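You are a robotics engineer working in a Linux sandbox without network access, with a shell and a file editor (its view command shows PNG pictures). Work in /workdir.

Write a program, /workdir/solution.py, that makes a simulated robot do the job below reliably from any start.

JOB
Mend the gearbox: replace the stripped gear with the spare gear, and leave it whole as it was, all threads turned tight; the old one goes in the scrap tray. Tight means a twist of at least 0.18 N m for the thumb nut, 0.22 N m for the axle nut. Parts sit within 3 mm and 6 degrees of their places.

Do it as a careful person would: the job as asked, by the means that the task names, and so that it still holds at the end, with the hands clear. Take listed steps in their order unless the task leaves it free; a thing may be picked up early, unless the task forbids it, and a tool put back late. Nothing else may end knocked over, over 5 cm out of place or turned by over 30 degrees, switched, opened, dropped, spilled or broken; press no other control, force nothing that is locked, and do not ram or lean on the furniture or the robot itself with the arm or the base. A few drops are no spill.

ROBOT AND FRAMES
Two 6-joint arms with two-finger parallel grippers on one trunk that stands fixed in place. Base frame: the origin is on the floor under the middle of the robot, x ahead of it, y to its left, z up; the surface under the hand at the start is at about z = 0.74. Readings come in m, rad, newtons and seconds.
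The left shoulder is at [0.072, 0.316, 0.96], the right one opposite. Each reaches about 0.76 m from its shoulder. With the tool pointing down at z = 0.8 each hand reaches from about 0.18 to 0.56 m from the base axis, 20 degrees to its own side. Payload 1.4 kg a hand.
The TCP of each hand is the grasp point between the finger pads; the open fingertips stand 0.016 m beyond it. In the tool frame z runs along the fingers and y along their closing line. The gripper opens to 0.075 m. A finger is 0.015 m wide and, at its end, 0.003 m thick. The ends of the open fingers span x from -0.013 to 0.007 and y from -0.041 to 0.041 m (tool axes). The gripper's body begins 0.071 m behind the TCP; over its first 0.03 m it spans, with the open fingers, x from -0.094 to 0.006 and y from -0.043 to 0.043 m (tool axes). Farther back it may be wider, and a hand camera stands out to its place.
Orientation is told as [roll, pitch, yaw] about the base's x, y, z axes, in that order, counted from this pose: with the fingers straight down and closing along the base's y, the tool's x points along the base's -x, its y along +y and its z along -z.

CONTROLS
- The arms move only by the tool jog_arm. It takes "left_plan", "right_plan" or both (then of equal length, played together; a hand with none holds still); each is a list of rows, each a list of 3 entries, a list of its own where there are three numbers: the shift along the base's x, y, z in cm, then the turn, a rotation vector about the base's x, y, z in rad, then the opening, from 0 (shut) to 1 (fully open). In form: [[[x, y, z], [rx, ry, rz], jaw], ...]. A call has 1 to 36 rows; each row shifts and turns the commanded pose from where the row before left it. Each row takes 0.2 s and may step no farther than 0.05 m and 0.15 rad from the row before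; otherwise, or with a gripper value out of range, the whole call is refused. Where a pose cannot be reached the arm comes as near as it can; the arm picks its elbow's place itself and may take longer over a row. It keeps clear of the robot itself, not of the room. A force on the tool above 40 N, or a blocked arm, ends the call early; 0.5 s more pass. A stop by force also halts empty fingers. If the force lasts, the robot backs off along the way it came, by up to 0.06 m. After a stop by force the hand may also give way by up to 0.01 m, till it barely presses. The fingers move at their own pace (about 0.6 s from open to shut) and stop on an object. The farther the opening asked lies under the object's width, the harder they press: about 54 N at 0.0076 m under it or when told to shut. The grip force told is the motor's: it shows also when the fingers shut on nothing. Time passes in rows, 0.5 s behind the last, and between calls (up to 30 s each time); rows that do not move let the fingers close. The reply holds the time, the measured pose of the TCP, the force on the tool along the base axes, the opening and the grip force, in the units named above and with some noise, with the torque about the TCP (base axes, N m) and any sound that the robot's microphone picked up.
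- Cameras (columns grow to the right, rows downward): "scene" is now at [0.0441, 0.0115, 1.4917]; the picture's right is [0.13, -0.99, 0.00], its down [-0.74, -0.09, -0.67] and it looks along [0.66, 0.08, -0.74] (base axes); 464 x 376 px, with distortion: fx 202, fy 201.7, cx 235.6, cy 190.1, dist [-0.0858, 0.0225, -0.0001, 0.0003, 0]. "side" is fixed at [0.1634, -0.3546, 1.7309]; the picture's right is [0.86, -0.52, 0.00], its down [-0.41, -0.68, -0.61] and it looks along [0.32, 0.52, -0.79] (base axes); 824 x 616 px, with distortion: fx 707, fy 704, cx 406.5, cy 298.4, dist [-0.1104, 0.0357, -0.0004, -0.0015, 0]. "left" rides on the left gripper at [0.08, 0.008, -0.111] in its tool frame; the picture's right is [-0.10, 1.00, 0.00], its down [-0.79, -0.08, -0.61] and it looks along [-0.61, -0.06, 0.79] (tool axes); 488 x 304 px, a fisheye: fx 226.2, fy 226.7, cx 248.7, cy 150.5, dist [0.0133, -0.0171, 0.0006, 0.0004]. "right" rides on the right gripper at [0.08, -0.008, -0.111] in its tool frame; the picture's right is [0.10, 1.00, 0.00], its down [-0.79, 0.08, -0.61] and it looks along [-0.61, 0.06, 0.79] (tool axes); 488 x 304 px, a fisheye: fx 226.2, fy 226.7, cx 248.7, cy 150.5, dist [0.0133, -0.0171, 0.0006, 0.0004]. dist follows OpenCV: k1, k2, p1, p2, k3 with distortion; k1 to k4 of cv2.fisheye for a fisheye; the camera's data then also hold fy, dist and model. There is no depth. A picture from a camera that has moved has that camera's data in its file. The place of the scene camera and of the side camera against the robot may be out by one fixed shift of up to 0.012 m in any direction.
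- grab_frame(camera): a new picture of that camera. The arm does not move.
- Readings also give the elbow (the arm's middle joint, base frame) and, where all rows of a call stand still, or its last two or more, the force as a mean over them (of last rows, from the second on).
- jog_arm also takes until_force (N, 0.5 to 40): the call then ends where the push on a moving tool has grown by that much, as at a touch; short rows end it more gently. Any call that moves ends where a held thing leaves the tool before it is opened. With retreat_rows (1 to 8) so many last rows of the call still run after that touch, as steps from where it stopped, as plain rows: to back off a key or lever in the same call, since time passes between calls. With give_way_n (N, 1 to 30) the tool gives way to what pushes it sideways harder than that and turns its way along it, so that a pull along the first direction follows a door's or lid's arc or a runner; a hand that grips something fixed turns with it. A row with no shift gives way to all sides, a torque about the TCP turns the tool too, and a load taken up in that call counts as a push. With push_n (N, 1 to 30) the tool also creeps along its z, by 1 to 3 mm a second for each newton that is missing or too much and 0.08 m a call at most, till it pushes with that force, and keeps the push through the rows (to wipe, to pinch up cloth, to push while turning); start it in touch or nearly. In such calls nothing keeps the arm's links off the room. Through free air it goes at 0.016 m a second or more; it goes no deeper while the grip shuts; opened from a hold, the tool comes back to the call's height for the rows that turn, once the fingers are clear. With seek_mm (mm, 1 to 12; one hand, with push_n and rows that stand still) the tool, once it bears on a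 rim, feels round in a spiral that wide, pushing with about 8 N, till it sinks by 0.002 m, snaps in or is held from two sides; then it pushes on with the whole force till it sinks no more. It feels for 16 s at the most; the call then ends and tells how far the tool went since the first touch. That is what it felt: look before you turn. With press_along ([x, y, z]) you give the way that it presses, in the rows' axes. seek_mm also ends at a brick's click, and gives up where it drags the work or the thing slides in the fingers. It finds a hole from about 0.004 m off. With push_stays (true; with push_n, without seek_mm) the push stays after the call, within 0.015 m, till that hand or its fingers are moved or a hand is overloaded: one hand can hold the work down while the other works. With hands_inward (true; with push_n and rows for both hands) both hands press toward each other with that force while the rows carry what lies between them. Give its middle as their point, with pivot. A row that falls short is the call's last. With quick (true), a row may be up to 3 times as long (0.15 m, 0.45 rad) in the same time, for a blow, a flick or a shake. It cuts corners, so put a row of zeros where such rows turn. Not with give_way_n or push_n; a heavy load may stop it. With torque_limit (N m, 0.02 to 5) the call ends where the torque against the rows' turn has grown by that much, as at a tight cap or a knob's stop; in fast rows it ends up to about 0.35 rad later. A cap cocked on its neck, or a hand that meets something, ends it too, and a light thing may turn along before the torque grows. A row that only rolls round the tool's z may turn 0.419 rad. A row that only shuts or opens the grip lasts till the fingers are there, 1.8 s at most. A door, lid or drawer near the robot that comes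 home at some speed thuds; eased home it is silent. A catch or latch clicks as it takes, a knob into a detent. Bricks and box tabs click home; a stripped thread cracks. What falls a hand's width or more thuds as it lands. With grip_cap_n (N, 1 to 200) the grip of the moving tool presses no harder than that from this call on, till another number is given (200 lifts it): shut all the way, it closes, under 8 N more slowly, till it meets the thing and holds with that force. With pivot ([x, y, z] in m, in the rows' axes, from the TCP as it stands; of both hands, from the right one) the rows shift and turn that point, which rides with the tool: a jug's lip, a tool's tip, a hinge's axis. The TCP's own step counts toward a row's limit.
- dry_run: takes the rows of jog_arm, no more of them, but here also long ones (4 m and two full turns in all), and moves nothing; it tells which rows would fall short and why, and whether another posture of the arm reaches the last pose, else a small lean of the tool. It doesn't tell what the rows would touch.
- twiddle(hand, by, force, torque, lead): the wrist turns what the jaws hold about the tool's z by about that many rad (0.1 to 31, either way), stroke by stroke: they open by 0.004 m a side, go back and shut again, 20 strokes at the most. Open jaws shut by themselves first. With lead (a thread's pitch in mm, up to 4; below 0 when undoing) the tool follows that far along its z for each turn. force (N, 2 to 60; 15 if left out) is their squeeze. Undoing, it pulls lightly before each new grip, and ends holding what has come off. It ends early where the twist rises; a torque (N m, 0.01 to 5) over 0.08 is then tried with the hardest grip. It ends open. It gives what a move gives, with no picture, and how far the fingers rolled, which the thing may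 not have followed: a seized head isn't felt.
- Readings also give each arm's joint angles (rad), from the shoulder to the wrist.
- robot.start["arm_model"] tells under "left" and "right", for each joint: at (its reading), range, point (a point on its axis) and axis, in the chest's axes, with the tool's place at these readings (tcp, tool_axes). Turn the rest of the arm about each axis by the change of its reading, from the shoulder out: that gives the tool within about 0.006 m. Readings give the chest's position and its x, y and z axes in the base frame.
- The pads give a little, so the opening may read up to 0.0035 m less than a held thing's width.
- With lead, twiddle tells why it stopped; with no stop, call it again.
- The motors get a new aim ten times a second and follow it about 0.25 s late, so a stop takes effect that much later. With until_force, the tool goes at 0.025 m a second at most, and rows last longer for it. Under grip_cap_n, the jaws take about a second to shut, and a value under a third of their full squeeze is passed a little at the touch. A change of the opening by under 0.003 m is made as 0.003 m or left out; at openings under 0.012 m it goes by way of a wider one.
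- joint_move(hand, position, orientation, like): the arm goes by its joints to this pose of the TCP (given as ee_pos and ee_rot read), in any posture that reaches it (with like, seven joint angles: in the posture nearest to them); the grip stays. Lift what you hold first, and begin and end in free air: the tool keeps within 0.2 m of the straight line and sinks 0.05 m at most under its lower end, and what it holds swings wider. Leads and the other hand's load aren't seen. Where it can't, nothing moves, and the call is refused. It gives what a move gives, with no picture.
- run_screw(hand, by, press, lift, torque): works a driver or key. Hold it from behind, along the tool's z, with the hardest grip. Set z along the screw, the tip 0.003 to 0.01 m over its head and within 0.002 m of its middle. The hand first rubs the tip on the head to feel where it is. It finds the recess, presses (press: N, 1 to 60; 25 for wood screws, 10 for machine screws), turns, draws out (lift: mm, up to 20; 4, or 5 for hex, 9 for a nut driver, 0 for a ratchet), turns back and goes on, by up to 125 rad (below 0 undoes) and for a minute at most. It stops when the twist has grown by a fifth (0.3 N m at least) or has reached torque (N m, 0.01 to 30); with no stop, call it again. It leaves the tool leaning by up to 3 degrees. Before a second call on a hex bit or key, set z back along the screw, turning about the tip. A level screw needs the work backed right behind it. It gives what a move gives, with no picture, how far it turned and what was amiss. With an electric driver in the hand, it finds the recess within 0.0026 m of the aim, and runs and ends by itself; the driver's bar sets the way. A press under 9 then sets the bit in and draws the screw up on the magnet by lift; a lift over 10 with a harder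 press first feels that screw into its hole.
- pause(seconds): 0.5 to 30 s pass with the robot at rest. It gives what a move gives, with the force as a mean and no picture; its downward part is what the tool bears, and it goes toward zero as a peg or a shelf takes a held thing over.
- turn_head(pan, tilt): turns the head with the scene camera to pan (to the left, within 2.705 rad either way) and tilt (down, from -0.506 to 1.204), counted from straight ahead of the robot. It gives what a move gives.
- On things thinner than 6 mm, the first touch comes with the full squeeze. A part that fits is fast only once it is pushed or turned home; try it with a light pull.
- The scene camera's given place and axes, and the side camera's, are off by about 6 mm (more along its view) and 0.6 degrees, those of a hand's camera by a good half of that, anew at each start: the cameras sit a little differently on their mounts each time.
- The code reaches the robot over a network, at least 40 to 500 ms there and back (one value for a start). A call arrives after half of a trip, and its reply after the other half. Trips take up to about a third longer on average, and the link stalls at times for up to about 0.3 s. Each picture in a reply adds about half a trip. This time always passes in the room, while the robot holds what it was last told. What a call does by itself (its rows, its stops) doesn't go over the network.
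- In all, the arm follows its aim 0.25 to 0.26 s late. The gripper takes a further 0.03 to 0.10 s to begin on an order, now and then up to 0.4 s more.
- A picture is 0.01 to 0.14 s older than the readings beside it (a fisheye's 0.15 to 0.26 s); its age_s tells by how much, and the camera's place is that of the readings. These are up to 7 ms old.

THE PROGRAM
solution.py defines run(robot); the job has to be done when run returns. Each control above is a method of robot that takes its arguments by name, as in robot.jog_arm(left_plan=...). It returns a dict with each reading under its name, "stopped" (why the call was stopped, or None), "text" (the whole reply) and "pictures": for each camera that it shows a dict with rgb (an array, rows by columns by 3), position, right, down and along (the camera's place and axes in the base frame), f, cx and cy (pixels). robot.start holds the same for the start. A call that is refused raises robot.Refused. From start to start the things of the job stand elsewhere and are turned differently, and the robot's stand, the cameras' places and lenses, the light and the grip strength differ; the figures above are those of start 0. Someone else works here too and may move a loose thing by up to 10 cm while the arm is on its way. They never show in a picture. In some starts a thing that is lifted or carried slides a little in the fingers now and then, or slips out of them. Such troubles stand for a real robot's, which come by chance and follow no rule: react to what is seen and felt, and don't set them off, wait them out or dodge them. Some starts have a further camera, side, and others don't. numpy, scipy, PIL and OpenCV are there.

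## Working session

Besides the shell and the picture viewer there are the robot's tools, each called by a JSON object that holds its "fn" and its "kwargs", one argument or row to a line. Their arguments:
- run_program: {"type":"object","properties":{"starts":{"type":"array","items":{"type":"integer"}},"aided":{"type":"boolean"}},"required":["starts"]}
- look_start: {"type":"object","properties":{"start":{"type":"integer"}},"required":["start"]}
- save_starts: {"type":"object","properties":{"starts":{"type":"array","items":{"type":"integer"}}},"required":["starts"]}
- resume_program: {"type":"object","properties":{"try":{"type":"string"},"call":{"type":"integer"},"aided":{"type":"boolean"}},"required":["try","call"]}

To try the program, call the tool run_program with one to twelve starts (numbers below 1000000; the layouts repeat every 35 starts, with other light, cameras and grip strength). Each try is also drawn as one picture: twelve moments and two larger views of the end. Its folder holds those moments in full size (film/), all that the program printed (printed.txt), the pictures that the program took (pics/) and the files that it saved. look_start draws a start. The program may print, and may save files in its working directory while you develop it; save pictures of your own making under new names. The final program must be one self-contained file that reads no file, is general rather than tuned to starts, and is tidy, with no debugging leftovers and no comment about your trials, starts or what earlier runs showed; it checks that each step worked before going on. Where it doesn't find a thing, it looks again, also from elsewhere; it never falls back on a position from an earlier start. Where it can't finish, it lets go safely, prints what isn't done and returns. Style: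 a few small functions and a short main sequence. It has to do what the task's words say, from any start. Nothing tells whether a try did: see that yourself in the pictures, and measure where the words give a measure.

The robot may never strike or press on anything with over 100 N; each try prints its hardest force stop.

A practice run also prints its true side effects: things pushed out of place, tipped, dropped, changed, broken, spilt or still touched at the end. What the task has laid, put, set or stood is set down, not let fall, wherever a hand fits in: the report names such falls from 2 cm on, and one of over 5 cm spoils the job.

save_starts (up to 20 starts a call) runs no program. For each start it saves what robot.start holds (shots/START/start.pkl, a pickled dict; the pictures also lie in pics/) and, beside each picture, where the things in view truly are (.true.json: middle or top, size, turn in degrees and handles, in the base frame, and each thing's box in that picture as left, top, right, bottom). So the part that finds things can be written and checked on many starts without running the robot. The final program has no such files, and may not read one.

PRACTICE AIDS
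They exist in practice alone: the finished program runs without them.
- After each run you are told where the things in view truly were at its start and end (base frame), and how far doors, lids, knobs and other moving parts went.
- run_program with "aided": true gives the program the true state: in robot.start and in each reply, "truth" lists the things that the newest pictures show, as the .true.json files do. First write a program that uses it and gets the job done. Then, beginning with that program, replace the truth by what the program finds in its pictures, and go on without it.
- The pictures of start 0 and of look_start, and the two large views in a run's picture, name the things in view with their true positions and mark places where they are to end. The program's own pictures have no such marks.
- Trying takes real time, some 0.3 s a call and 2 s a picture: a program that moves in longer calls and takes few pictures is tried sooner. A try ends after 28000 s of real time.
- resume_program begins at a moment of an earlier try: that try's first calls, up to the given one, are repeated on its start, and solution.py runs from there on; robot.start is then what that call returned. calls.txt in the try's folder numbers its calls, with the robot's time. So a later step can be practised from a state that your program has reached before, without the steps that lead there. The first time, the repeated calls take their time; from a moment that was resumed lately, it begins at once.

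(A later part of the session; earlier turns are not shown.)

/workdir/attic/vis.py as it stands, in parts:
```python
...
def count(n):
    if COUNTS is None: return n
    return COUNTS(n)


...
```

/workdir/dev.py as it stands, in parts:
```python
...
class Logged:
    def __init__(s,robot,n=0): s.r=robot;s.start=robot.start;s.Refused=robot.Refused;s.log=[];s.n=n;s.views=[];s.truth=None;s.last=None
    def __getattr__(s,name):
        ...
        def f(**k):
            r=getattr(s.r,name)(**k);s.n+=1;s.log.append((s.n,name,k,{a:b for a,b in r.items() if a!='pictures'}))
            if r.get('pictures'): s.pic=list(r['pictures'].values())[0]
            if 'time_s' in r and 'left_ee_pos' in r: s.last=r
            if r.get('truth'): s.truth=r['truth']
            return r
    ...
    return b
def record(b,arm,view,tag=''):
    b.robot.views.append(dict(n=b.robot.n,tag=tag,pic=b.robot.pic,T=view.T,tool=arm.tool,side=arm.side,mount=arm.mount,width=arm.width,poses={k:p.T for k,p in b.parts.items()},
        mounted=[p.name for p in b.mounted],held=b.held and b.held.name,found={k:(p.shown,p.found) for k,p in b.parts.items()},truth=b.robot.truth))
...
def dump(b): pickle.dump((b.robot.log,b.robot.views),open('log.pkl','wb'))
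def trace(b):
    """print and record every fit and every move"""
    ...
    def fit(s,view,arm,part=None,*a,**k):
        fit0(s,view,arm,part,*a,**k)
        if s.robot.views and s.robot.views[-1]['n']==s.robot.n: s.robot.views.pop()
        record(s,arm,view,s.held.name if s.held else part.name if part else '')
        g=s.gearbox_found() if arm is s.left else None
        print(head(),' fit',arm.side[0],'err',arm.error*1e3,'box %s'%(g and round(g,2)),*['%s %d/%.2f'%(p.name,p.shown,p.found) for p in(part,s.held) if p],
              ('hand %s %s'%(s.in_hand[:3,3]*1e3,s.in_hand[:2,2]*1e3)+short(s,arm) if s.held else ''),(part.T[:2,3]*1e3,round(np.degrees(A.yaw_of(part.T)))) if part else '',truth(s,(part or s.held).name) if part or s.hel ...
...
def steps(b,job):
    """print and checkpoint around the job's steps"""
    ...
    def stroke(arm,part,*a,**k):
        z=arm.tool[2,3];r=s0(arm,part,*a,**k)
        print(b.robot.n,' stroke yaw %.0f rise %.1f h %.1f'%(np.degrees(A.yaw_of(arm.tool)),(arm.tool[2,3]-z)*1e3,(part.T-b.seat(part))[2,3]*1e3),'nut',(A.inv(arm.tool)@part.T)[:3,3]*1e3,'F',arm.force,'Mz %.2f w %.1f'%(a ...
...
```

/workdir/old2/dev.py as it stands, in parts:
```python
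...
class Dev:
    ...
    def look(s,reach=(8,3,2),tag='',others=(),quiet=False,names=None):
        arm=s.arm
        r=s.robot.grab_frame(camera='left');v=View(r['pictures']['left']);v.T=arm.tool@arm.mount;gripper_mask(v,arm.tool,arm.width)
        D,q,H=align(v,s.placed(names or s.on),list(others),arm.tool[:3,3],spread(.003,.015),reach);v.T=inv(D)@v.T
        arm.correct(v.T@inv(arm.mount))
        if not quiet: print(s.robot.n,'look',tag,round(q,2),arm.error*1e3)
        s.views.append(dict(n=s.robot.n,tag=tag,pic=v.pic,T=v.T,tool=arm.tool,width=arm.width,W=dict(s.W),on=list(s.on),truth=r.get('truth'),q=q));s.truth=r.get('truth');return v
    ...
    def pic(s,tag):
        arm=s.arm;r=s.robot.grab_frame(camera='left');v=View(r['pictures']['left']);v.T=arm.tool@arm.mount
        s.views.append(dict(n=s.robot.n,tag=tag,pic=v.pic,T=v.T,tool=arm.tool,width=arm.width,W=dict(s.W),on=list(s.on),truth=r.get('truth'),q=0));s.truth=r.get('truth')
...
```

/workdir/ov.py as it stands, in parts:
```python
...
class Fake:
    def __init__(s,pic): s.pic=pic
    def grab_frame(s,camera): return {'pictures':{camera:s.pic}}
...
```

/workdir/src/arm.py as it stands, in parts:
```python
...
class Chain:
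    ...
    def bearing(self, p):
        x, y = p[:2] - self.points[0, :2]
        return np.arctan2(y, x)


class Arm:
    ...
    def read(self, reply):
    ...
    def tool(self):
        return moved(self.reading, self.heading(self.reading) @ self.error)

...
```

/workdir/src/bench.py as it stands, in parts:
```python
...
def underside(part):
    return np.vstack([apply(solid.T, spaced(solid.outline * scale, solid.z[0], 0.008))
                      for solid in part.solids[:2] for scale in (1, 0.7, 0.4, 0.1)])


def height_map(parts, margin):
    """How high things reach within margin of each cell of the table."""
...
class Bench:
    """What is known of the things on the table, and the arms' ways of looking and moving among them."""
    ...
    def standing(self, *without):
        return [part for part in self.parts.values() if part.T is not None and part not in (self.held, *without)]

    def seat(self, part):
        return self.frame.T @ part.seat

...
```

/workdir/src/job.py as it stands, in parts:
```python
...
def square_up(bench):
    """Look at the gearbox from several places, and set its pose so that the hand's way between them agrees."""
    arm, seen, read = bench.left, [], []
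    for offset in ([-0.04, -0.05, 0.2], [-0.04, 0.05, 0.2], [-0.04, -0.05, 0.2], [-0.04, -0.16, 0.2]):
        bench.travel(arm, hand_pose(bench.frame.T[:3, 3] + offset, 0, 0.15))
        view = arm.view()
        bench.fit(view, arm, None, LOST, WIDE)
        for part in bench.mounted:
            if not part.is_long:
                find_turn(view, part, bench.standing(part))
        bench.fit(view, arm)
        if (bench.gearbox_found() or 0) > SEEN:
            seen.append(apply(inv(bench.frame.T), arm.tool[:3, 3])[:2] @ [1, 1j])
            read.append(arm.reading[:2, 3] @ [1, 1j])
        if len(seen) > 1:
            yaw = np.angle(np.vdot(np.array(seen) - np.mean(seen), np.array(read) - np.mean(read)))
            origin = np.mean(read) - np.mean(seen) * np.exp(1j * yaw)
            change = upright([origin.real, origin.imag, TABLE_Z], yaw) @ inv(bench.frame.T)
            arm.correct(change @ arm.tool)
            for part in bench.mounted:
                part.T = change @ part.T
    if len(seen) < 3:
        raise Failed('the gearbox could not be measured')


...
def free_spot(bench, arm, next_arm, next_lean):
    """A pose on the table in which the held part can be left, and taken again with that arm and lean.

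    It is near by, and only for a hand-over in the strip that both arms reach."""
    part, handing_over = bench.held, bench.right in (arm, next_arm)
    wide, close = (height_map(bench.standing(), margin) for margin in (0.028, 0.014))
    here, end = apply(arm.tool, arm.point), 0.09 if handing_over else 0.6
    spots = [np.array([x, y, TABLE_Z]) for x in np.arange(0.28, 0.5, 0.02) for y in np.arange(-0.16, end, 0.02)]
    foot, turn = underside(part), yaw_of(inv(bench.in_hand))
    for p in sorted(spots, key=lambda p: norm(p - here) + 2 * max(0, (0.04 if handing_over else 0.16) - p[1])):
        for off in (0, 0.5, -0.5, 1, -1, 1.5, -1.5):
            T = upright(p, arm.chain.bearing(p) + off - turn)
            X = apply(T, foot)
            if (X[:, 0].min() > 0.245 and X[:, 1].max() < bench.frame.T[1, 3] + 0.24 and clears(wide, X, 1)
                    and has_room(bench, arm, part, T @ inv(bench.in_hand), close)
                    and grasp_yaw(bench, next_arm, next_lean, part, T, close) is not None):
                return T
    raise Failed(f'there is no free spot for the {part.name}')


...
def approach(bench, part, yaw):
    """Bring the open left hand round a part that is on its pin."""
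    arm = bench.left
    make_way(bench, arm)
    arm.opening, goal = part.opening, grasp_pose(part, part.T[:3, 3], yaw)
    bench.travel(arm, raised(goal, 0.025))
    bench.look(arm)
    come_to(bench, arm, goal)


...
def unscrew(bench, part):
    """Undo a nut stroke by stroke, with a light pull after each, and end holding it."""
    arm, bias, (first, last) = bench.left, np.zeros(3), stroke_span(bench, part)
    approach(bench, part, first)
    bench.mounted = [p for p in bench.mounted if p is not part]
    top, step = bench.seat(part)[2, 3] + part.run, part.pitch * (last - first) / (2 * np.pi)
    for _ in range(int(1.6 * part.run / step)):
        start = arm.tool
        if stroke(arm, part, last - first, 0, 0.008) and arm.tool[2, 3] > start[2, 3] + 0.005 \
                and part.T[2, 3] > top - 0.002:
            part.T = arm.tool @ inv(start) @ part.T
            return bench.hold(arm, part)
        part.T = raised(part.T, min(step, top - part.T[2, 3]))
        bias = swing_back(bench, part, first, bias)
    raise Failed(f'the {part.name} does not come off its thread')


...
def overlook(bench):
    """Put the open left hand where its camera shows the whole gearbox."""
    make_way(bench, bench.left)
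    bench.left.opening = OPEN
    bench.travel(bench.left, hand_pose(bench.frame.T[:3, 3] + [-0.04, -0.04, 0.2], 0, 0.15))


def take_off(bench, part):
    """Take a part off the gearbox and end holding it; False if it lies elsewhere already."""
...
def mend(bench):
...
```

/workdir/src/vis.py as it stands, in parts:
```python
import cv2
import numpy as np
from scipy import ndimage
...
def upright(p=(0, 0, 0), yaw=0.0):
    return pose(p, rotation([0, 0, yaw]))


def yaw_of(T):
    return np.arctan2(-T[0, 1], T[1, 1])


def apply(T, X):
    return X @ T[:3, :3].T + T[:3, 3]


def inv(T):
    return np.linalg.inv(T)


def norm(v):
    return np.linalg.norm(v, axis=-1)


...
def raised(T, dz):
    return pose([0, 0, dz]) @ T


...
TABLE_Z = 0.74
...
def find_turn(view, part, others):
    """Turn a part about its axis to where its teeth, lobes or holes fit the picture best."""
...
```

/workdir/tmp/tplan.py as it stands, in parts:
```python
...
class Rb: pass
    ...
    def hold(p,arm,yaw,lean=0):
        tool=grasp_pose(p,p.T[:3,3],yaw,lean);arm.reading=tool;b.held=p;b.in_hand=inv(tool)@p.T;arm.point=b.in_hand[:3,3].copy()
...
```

View /workdir/start0/pics/000_side.png

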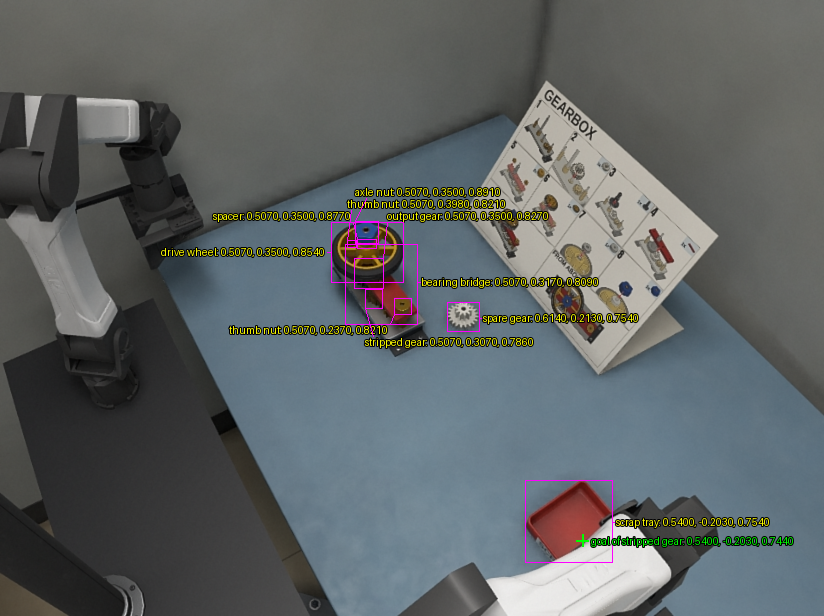

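```bash
cd /workdir; df -h . | tail -1; du -sh runs shots; ls runs/025_start36; ls runs/025_start36/pics | head -8; ls runs/025_start36/pics | wc -l; grep -c grab_frame runs/025_start36/calls.txt; head -12 runs/025_start36/calls.txt | cut -c1-200; tail -50 runs/025_start36/printed.txt | cut -c1-230; ps aux | head -20
```

```text
/dev/vda        252G  2.0G   80G   3% /
385M	runs
142M	shots
calls.txt
film
film.png
log.pkl
pics
printed.txt
solution.py
state_100.pkl
state_29.pkl
000_left.json
000_left.png
000_right.json
000_right.png
000_scene.json
000_scene.png
000_side.json
000_side.png
48
20
1 0.8 s joint_move
2 3.1 s jog_arm
3 6.7 s jog_arm
4 6.8 s grab_frame
5 7.9 s joint_move
6 10.2 s jog_arm
7 15.1 s jog_arm
8 15.3 s grab_frame
9 19.0 s jog_arm
10 19.9 s joint_move
11 23.7 s jog_arm
12 24.6 s joint_move
stripped gear [457.2 306.7 772. ] -110.2 [(array([457., 307., 786.]), -90.0, 0)]
spare gear [389. 241. 740.] -0.0 [(array([388., 234., 754.]), -78.0, 0)]
output gear [457.1 349.6 788. ] -24.4 [(array([457., 350., 827.]), -90.0, 0)]
bridge [457.2 317.  804. ] 0.2 [(array([457., 317., 809.]), -90.0, 0)]
near thumb nut [457.5 236.6 814. ] 0.2 [(array([457., 398., 821.]), -90.0, 0), (array([457., 237., 821.]), -90.0, 0)]
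far thumb nut [456.9 397.3 814. ] 0.2 [(array([457., 398., 821.]), -90.0, 0), (array([457., 237., 821.]), -90.0, 0)]
wheel [457.1 349.6 836. ] -0.2 [(array([457., 350., 854.]), -90.0, 0)]
spacer [457.1 349.6 873.3] 0.2 [(array([457., 350., 877.]), -90.0, 0)]
axle nut [457.1 349.6 882. ] -17.4 [(array([457., 350., 891.]), -90.0, 0)]
tray [ 629. -164.  740.] 78.8 [(array([ 618., -167.,  744.]), -106.0, None), (array([ 618., -167.,  754.]), -106.0, 0)]
>> put_aside axle nut
>> stroke_span axle nut
<< stroke_span (np.float64(-1.9164943550341265), np.float64(2.010496461953115)) 
30 t60  move l  tcp [  1.5  -2.7 184.8] yaw -110 miss [ 1.5 -2.7 -1.2] F [-0.6  0.8  1.6] w 58.1 
32 t61  fit l err [-0.3 -0.8  2.2  3.  -7.2  0.6] box 0.6   
33 t64  move l  tcp [  1.6   0.6 160. ] yaw -109 miss [ 1.6  0.6 -1. ] F [ 0.6 -0.5  2. ] w 58.1 
34 t66  nudge [-1.6 -0.6]  tcp [ -0.3  -0.9 160.3] yaw -109
36  stroke yaw 114 rise 2.7 h 0.0 nut [-0.5 -0.9 21. ] F [-1.8  0.5 -7.8] Mz -0.09 w 36.3  [(892.0, 133.0)]
40 t86  fit l err [-0.4 -3.2  1.5  2.  -4.1 -3.7] box 0.62   
41 t88  nudge [-2.3 -0.3]  tcp [  0.5  -1.1 161.6] yaw -110
43  stroke yaw 114 rise 2.5 h 0.8 nut [-3.9 -1.5 21.3] F [ 0.1 -0.8 -7.5] Mz -0.09 w 37.2  [(893.0, -4.0)]
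47 t109  fit l err [-0.5 -3.2  1.3  1.5 -3.3 -4.5] box 0.62   
49  stroke yaw 114 rise 2.4 h 1.6 nut [-3.8 -2.  22.6] F [-2.1 -1.2 -8.4] Mz -0.06 w 37.4  [(893.0, -141.0)]
53 t129  fit l err [-0.6 -3.2  1.5  2.  -2.3 -4.8] box 0.63   
55  stroke yaw 115 rise 2.5 h 2.3 nut [-5.3 -2.1 22.3] F [-1.6  0.  -7.3] Mz -0.08 w 37.4  [(894.0, 83.0)]
59 t150  fit l err [-0.5 -3.4  1.4  1.4 -3.  -4.5] box 0.61   
61  stroke yaw 114 rise 2.2 h 3.1 nut [-4.1 -2.3 21.4] F [-1.9 -0.7 -8.1] Mz -0.07 w 36.7  [(895.0, -54.0)]
65 t171  fit l err [-0.6 -3.4  1.3  1.9 -2.3 -4. ] box 0.61   
66 t173  nudge [-0.3 -2.2]  tcp [ -0.2   0.4 163.4] yaw -109
68  stroke yaw 114 rise 3.0 h 3.9 nut [-5.4 -1.6 20.4] F [-0.3  0.6 -7.3] Mz -0.04 w 36.3  [(896.0, 169.0)]
72 t193  fit l err [-0.6 -3.4  1.4  1.6 -1.9 -4.6] box 0.59   
74  stroke yaw 114 rise 2.2 h 4.7 nut [-3.5 -2.3 21.4] F [-2.6  0.2 -7.8] Mz -0.10 w 37.2  [(897.0, 31.0)]
78 t214  fit l err [-0.4 -3.3  1.3  0.8 -4.  -3.4] box 0.62   
80  stroke yaw 114 rise 2.1 h 5.5 nut [-3.9 -2.2 21.7] F [-1.5 -0.8 -8.5] Mz -0.07 w 37.6  [(897.0, -104.0)]
84 t235  fit l err [-0.7 -3.3  1.3  1.1 -4.1 -4.2] box 0.63   
86  stroke yaw 114 rise 2.3 h 6.3 nut [-5.3 -2.4 20.6] F [-1.9 -0.9 -7. ] Mz -0.05 w 37.4  [(898.0, 120.0)]
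90 t255  fit l err [-0.7 -3.3  1.3  0.5 -3.2 -4.1] box 0.61   
92  stroke yaw 115 rise 9.5 h 7.0 nut [-2.7 -4.  29. ] F [ 1.1  1.  -1.7] Mz -0.01 w 36.3  [(907.0, -13.0)]
>> lift_off
93 t267  move l  off [   -1.6    -4.9    15.9     0.7    -9.5 -2370.6] miss [ 0.3  0.2 -0.5] F [0.4 0.6 0.1] w 36.3 
>> park
94 t271  move l  at [338.2 398.5 762. ] miss [-1.6 -1.4  0. ] F [-0.9 -1.7  0.4] w 36.3 
96 t272  fit l err [-0.2 -1.7  1.4 -0.8 10.1 -7.1] box 0.65 axle nut 90/0.72 hand [ 0.6 -0.1 20.1] [3.1 6. ] at [338.7 400.3 761.8]  [(array([339., 401., 771.]), -23.0, 1)]
   hold axle nut 90/0.73 [ 0.4 -0.2 20.3] [7.  9.5] at [338.7 400.5 761.6] -167 [(array([339., 401., 771.]), -23.0, 1)]
>> set_down
97 t275  move l  at [337.2 398.4 740. ] miss [-2.5 -1.5  4. ] F [-1.9  1.6 11.2] w 36.3 
99 t278  grip 58 w 58.3  at [337.1 398.5 740.3] 
100 t281  move l  tcp [-119.8   49.2   50.1] yaw 109 miss [ 0.1 -0.4  1.5] F [ 0.9  0.3 -1.8] w 58.3 
checkpoint put_aside axle nut 100
   real time 02:07:23 ('axle nut', array([337.2, 398.4, 740. ]), [(array([337., 400., 749.]), -20.0, 0)])
USER       PID %CPU %MEM    VSZ   RSS TTY      STAT START   TIME COMMAND
root         1  0.2  0.3  65612 13284 ?        S<Ll Dec27   0:34 /process_api --firecracker-init --addr 0.0.0.0:2024 --max-ws-buffer-size 32768 --block-local-connections --log-vsock-port 5002 --control-vsock-port 5001 --listen-vsock-port 2024 --tcp-readiness-only --auth-required
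root         2  0.0  0.0      0     0 ?        S    Dec27   0:00 [kthreadd]
root         3  0.0  0.0      0     0 ?        S    Dec27   0:00 [pool_workqueue_release]
root         4  0.0  0.0      0     0 ?        I<   Dec27   0:00 [kworker/R-rcu_gp]
root         5  0.0  0.0      0     0 ?        I<   Dec27   0:00 [kworker/R-sync_wq]
root         6  0.0  0.0      0     0 ?        I<   Dec27   0:00 [kworker/R-kvfree_rcu_reclaim]
root         7  0.0  0.0      0     0 ?        I<   Dec27   0:00 [kworker/R-slub_flushwq]
root         8  0.0  0.0      0     0 ?        I<   Dec27   0:00 [kworker/R-netns]
root        10  0.0  0.0      0     0 ?        I<   Dec27   0:00 [kworker/0:0H-kblockd]
root        13  0.0  0.0      0     0 ?        I<   Dec27   0:00 [kworker/R-mm_percpu_wq]
root        14  0.0  0.0      0     0 ?        S    Dec27   0:00 [ksoftirqd/0]
root        15  0.0  0.0      0     0 ?        I    Dec27   0:00 [rcu_preempt]
root        16  0.0  0.0      0     0 ?        S    Dec27   0:00 [rcu_exp_par_gp_kthread_worker/0]
root        17  0.0  0.0      0     0 ?        S    Dec27   0:00 [rcu_exp_gp_kthread_worker]
root        18  0.0  0.0      0     0 ?        S    Dec27   0:00 [migration/0]
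root        19  0.0  0.0      0     0 ?        I<   Dec27   0:00 [kworker/R-vmap_drain]
root        20  0.0  0.0      0     0 ?        I<   Dec27   0:00 [kworker/R-vmap_drain_helpers]
root        21  0.0  0.0      0     0 ?        S    Dec27   0:00 [cpuhp/0]
root        22  0.0  0.0      0     0 ?        S    Dec27   0:00 [cpuhp/1]
```

```bash
cd /workdir; ls runs/025_start36/pics | tail -6; python3 - <<'E'
import re
p='src/job.py';s=open(p).read()
def rep(a,b,n=1):
    global s
    assert s.count(a)>=1,a
    s=s.replace(a,b)
rep("""        for part in bench.mounted:
            if not part.is_long:
                find_turn(view, part, bench.standing(part))
        bench.fit(view, arm)
""","""        for part in bench.mounted[-3:]:
            find_turn(view, part, bench.standing(part))
        bench.fit(view, arm)
""")
rep("""    wide, close = (height_map(bench.standing(), margin) for margin in (0.028, 0.014))
    here, end = apply(arm.tool, arm.point), 0.09 if handing_over else 0.6
    spots = [np.array([x, y, TABLE_Z]) for x in np.arange(0.28, 0.5, 0.02) for y in np.arange(-0.16, end, 0.02)]
    foot, turn = underside(part), yaw_of(inv(bench.in_hand))
    for p in sorted(spots, key=lambda p: norm(p - here) + 2 * max(0, (0.04 if handing_over else 0.16) - p[1])):
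        for off in (0, 0.5, -0.5, 1, -1, 1.5, -1.5):
            T = upright(p, arm.chain.bearing(p) + off - turn)
""","""    here, end = apply(arm.tool, arm.point), 0.09 if handing_over else 0.6
    spots = [np.array([x, y, TABLE_Z]) for x in np.arange(0.28, 0.5, 0.02) for y in np.arange(-0.16, end, 0.02)]
    spots.sort(key=lambda p: norm(p - here) + 2 * max(0, (0.04 if handing_over else 0.16) - p[1]))
    foot, turn = underside(part), yaw_of(inv(bench.in_hand))
    for margins in ((0.028, 0.014), (0.014, 0.008)):
        wide, close = (height_map(bench.standing(), margin) for margin in margins)
        for p, off in product(spots, (0, 0.5, -0.5, 1, -1, 1.5, -1.5)):
            T = upright(p, arm.chain.bearing(p) + off - turn)
""")
rep("""        start = arm.tool
        if stroke(arm, part, last - first, 0, 0.008) and arm.tool[2, 3] > start[2, 3] + 0.005 \\
                and part.T[2, 3] > top - 0.002:
            part.T = arm.tool @ inv(start) @ part.T
            return bench.hold(arm, part)
        part.T = raised(part.T, min(step, top - part.T[2, 3]))
""","""        start, rise = arm.tool, min(step, top - part.T[2, 3])
        pull = 0.018 * (part.T[2, 3] + rise > top - 0.001)
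        if stroke(arm, part, last - first, 0, pull) and arm.tool[2, 3] > start[2, 3] + 0.009:
            part.T = arm.tool @ inv(start) @ part.T
            return bench.hold(arm, part)
        part.T = raised(part.T, rise)
""")
rep('"""Undo a nut stroke by stroke, with a light pull after each, and end holding it."""','"""Undo a nut stroke by stroke, with a light pull after the last ones, and end holding it."""')
rep("""    arm = bench.left
    if part.T is not None and norm(part.T[:2, 3] - bench.seat(part)[:2, 3]) > 0.03 or not take_off(bench, part):
""","""    arm = bench.left
    if part.mesh:
        overlook(bench)
        driver = bench.parts[part.mesh[0]]
        find_turn(bench.look(arm), driver, bench.standing(driver))
    if part.T is not None and norm(part.T[:2, 3] - bench.seat(part)[:2, 3]) > 0.03 or not take_off(bench, part):
""")
open(p,'w').write(s)
p='src/vis.py';s=open(p).read()
rep("import cv2\n","from itertools import product\n\nimport cv2\n")
open(p,'w').write(s)
p='dev.py';s=open(p).read()
rep("pic=b.robot.pic,","pic=packed(b.robot.pic),")
rep("def record(","""def packed(pic):
    import cv2
    return dict(pic,rgb=cv2.imencode('.jpg',pic['rgb'][...,::-1],[cv2.IMWRITE_JPEG_QUALITY,95,cv2.IMWRITE_JPEG_SAMPLING_FACTOR,cv2.IMWRITE_JPEG_SAMPLING_FACTOR_444])[1])
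def record(""")
rep("s.log.append((s.n,name,k,{a:b for a,b in r.items() if a!='pictures'}))","s.log.append(pickle.dumps((s.n,name,k,{a:b for a,b in r.items() if a!='pictures'})))")
open(p,'w').write(s)
p='ov.py';s=open(p).read()
rep("    def __init__(s,pic): s.pic=pic","    def __init__(s,pic): s.pic=dict(pic,rgb=cv2.imdecode(pic['rgb'],1)[...,::-1]) if pic['rgb'].ndim<3 else pic")
open(p,'w').write(s)
E
cat > solution.py <<'E'
import sys;sys.path.insert(0,'/workdir')
from dev import *
import job
from job import *
def run(robot):
    b=Bench(Logged(robot));trace(b);steps(b,job)
    try:
        job.mend(b)
        print('ALL DONE')
    finally:
        dump(b)
E
python3 tmp/tplan.py 6 1 25; python3 -c "
import cv2;print(cv2.__version__, cv2.IMWRITE_JPEG_SAMPLING_FACTOR)"
```

```text
108_left.json
108_left.png
115_left.json
115_left.png
122_left.json
122_left.png
6 [0.457 0.25 ] 2s tray left -22 lean 30 [0.28 0.24]
1 [0.457 0.35 ] 1s tray right 2 lean 30 [0.46 0.08]
25 [0.457 0.35 ] 1s tray left -37 lean 30 [0.28 0.34] spare gear relay left 0 lean 30 [0.28 0.34]
4.12.0 7
```

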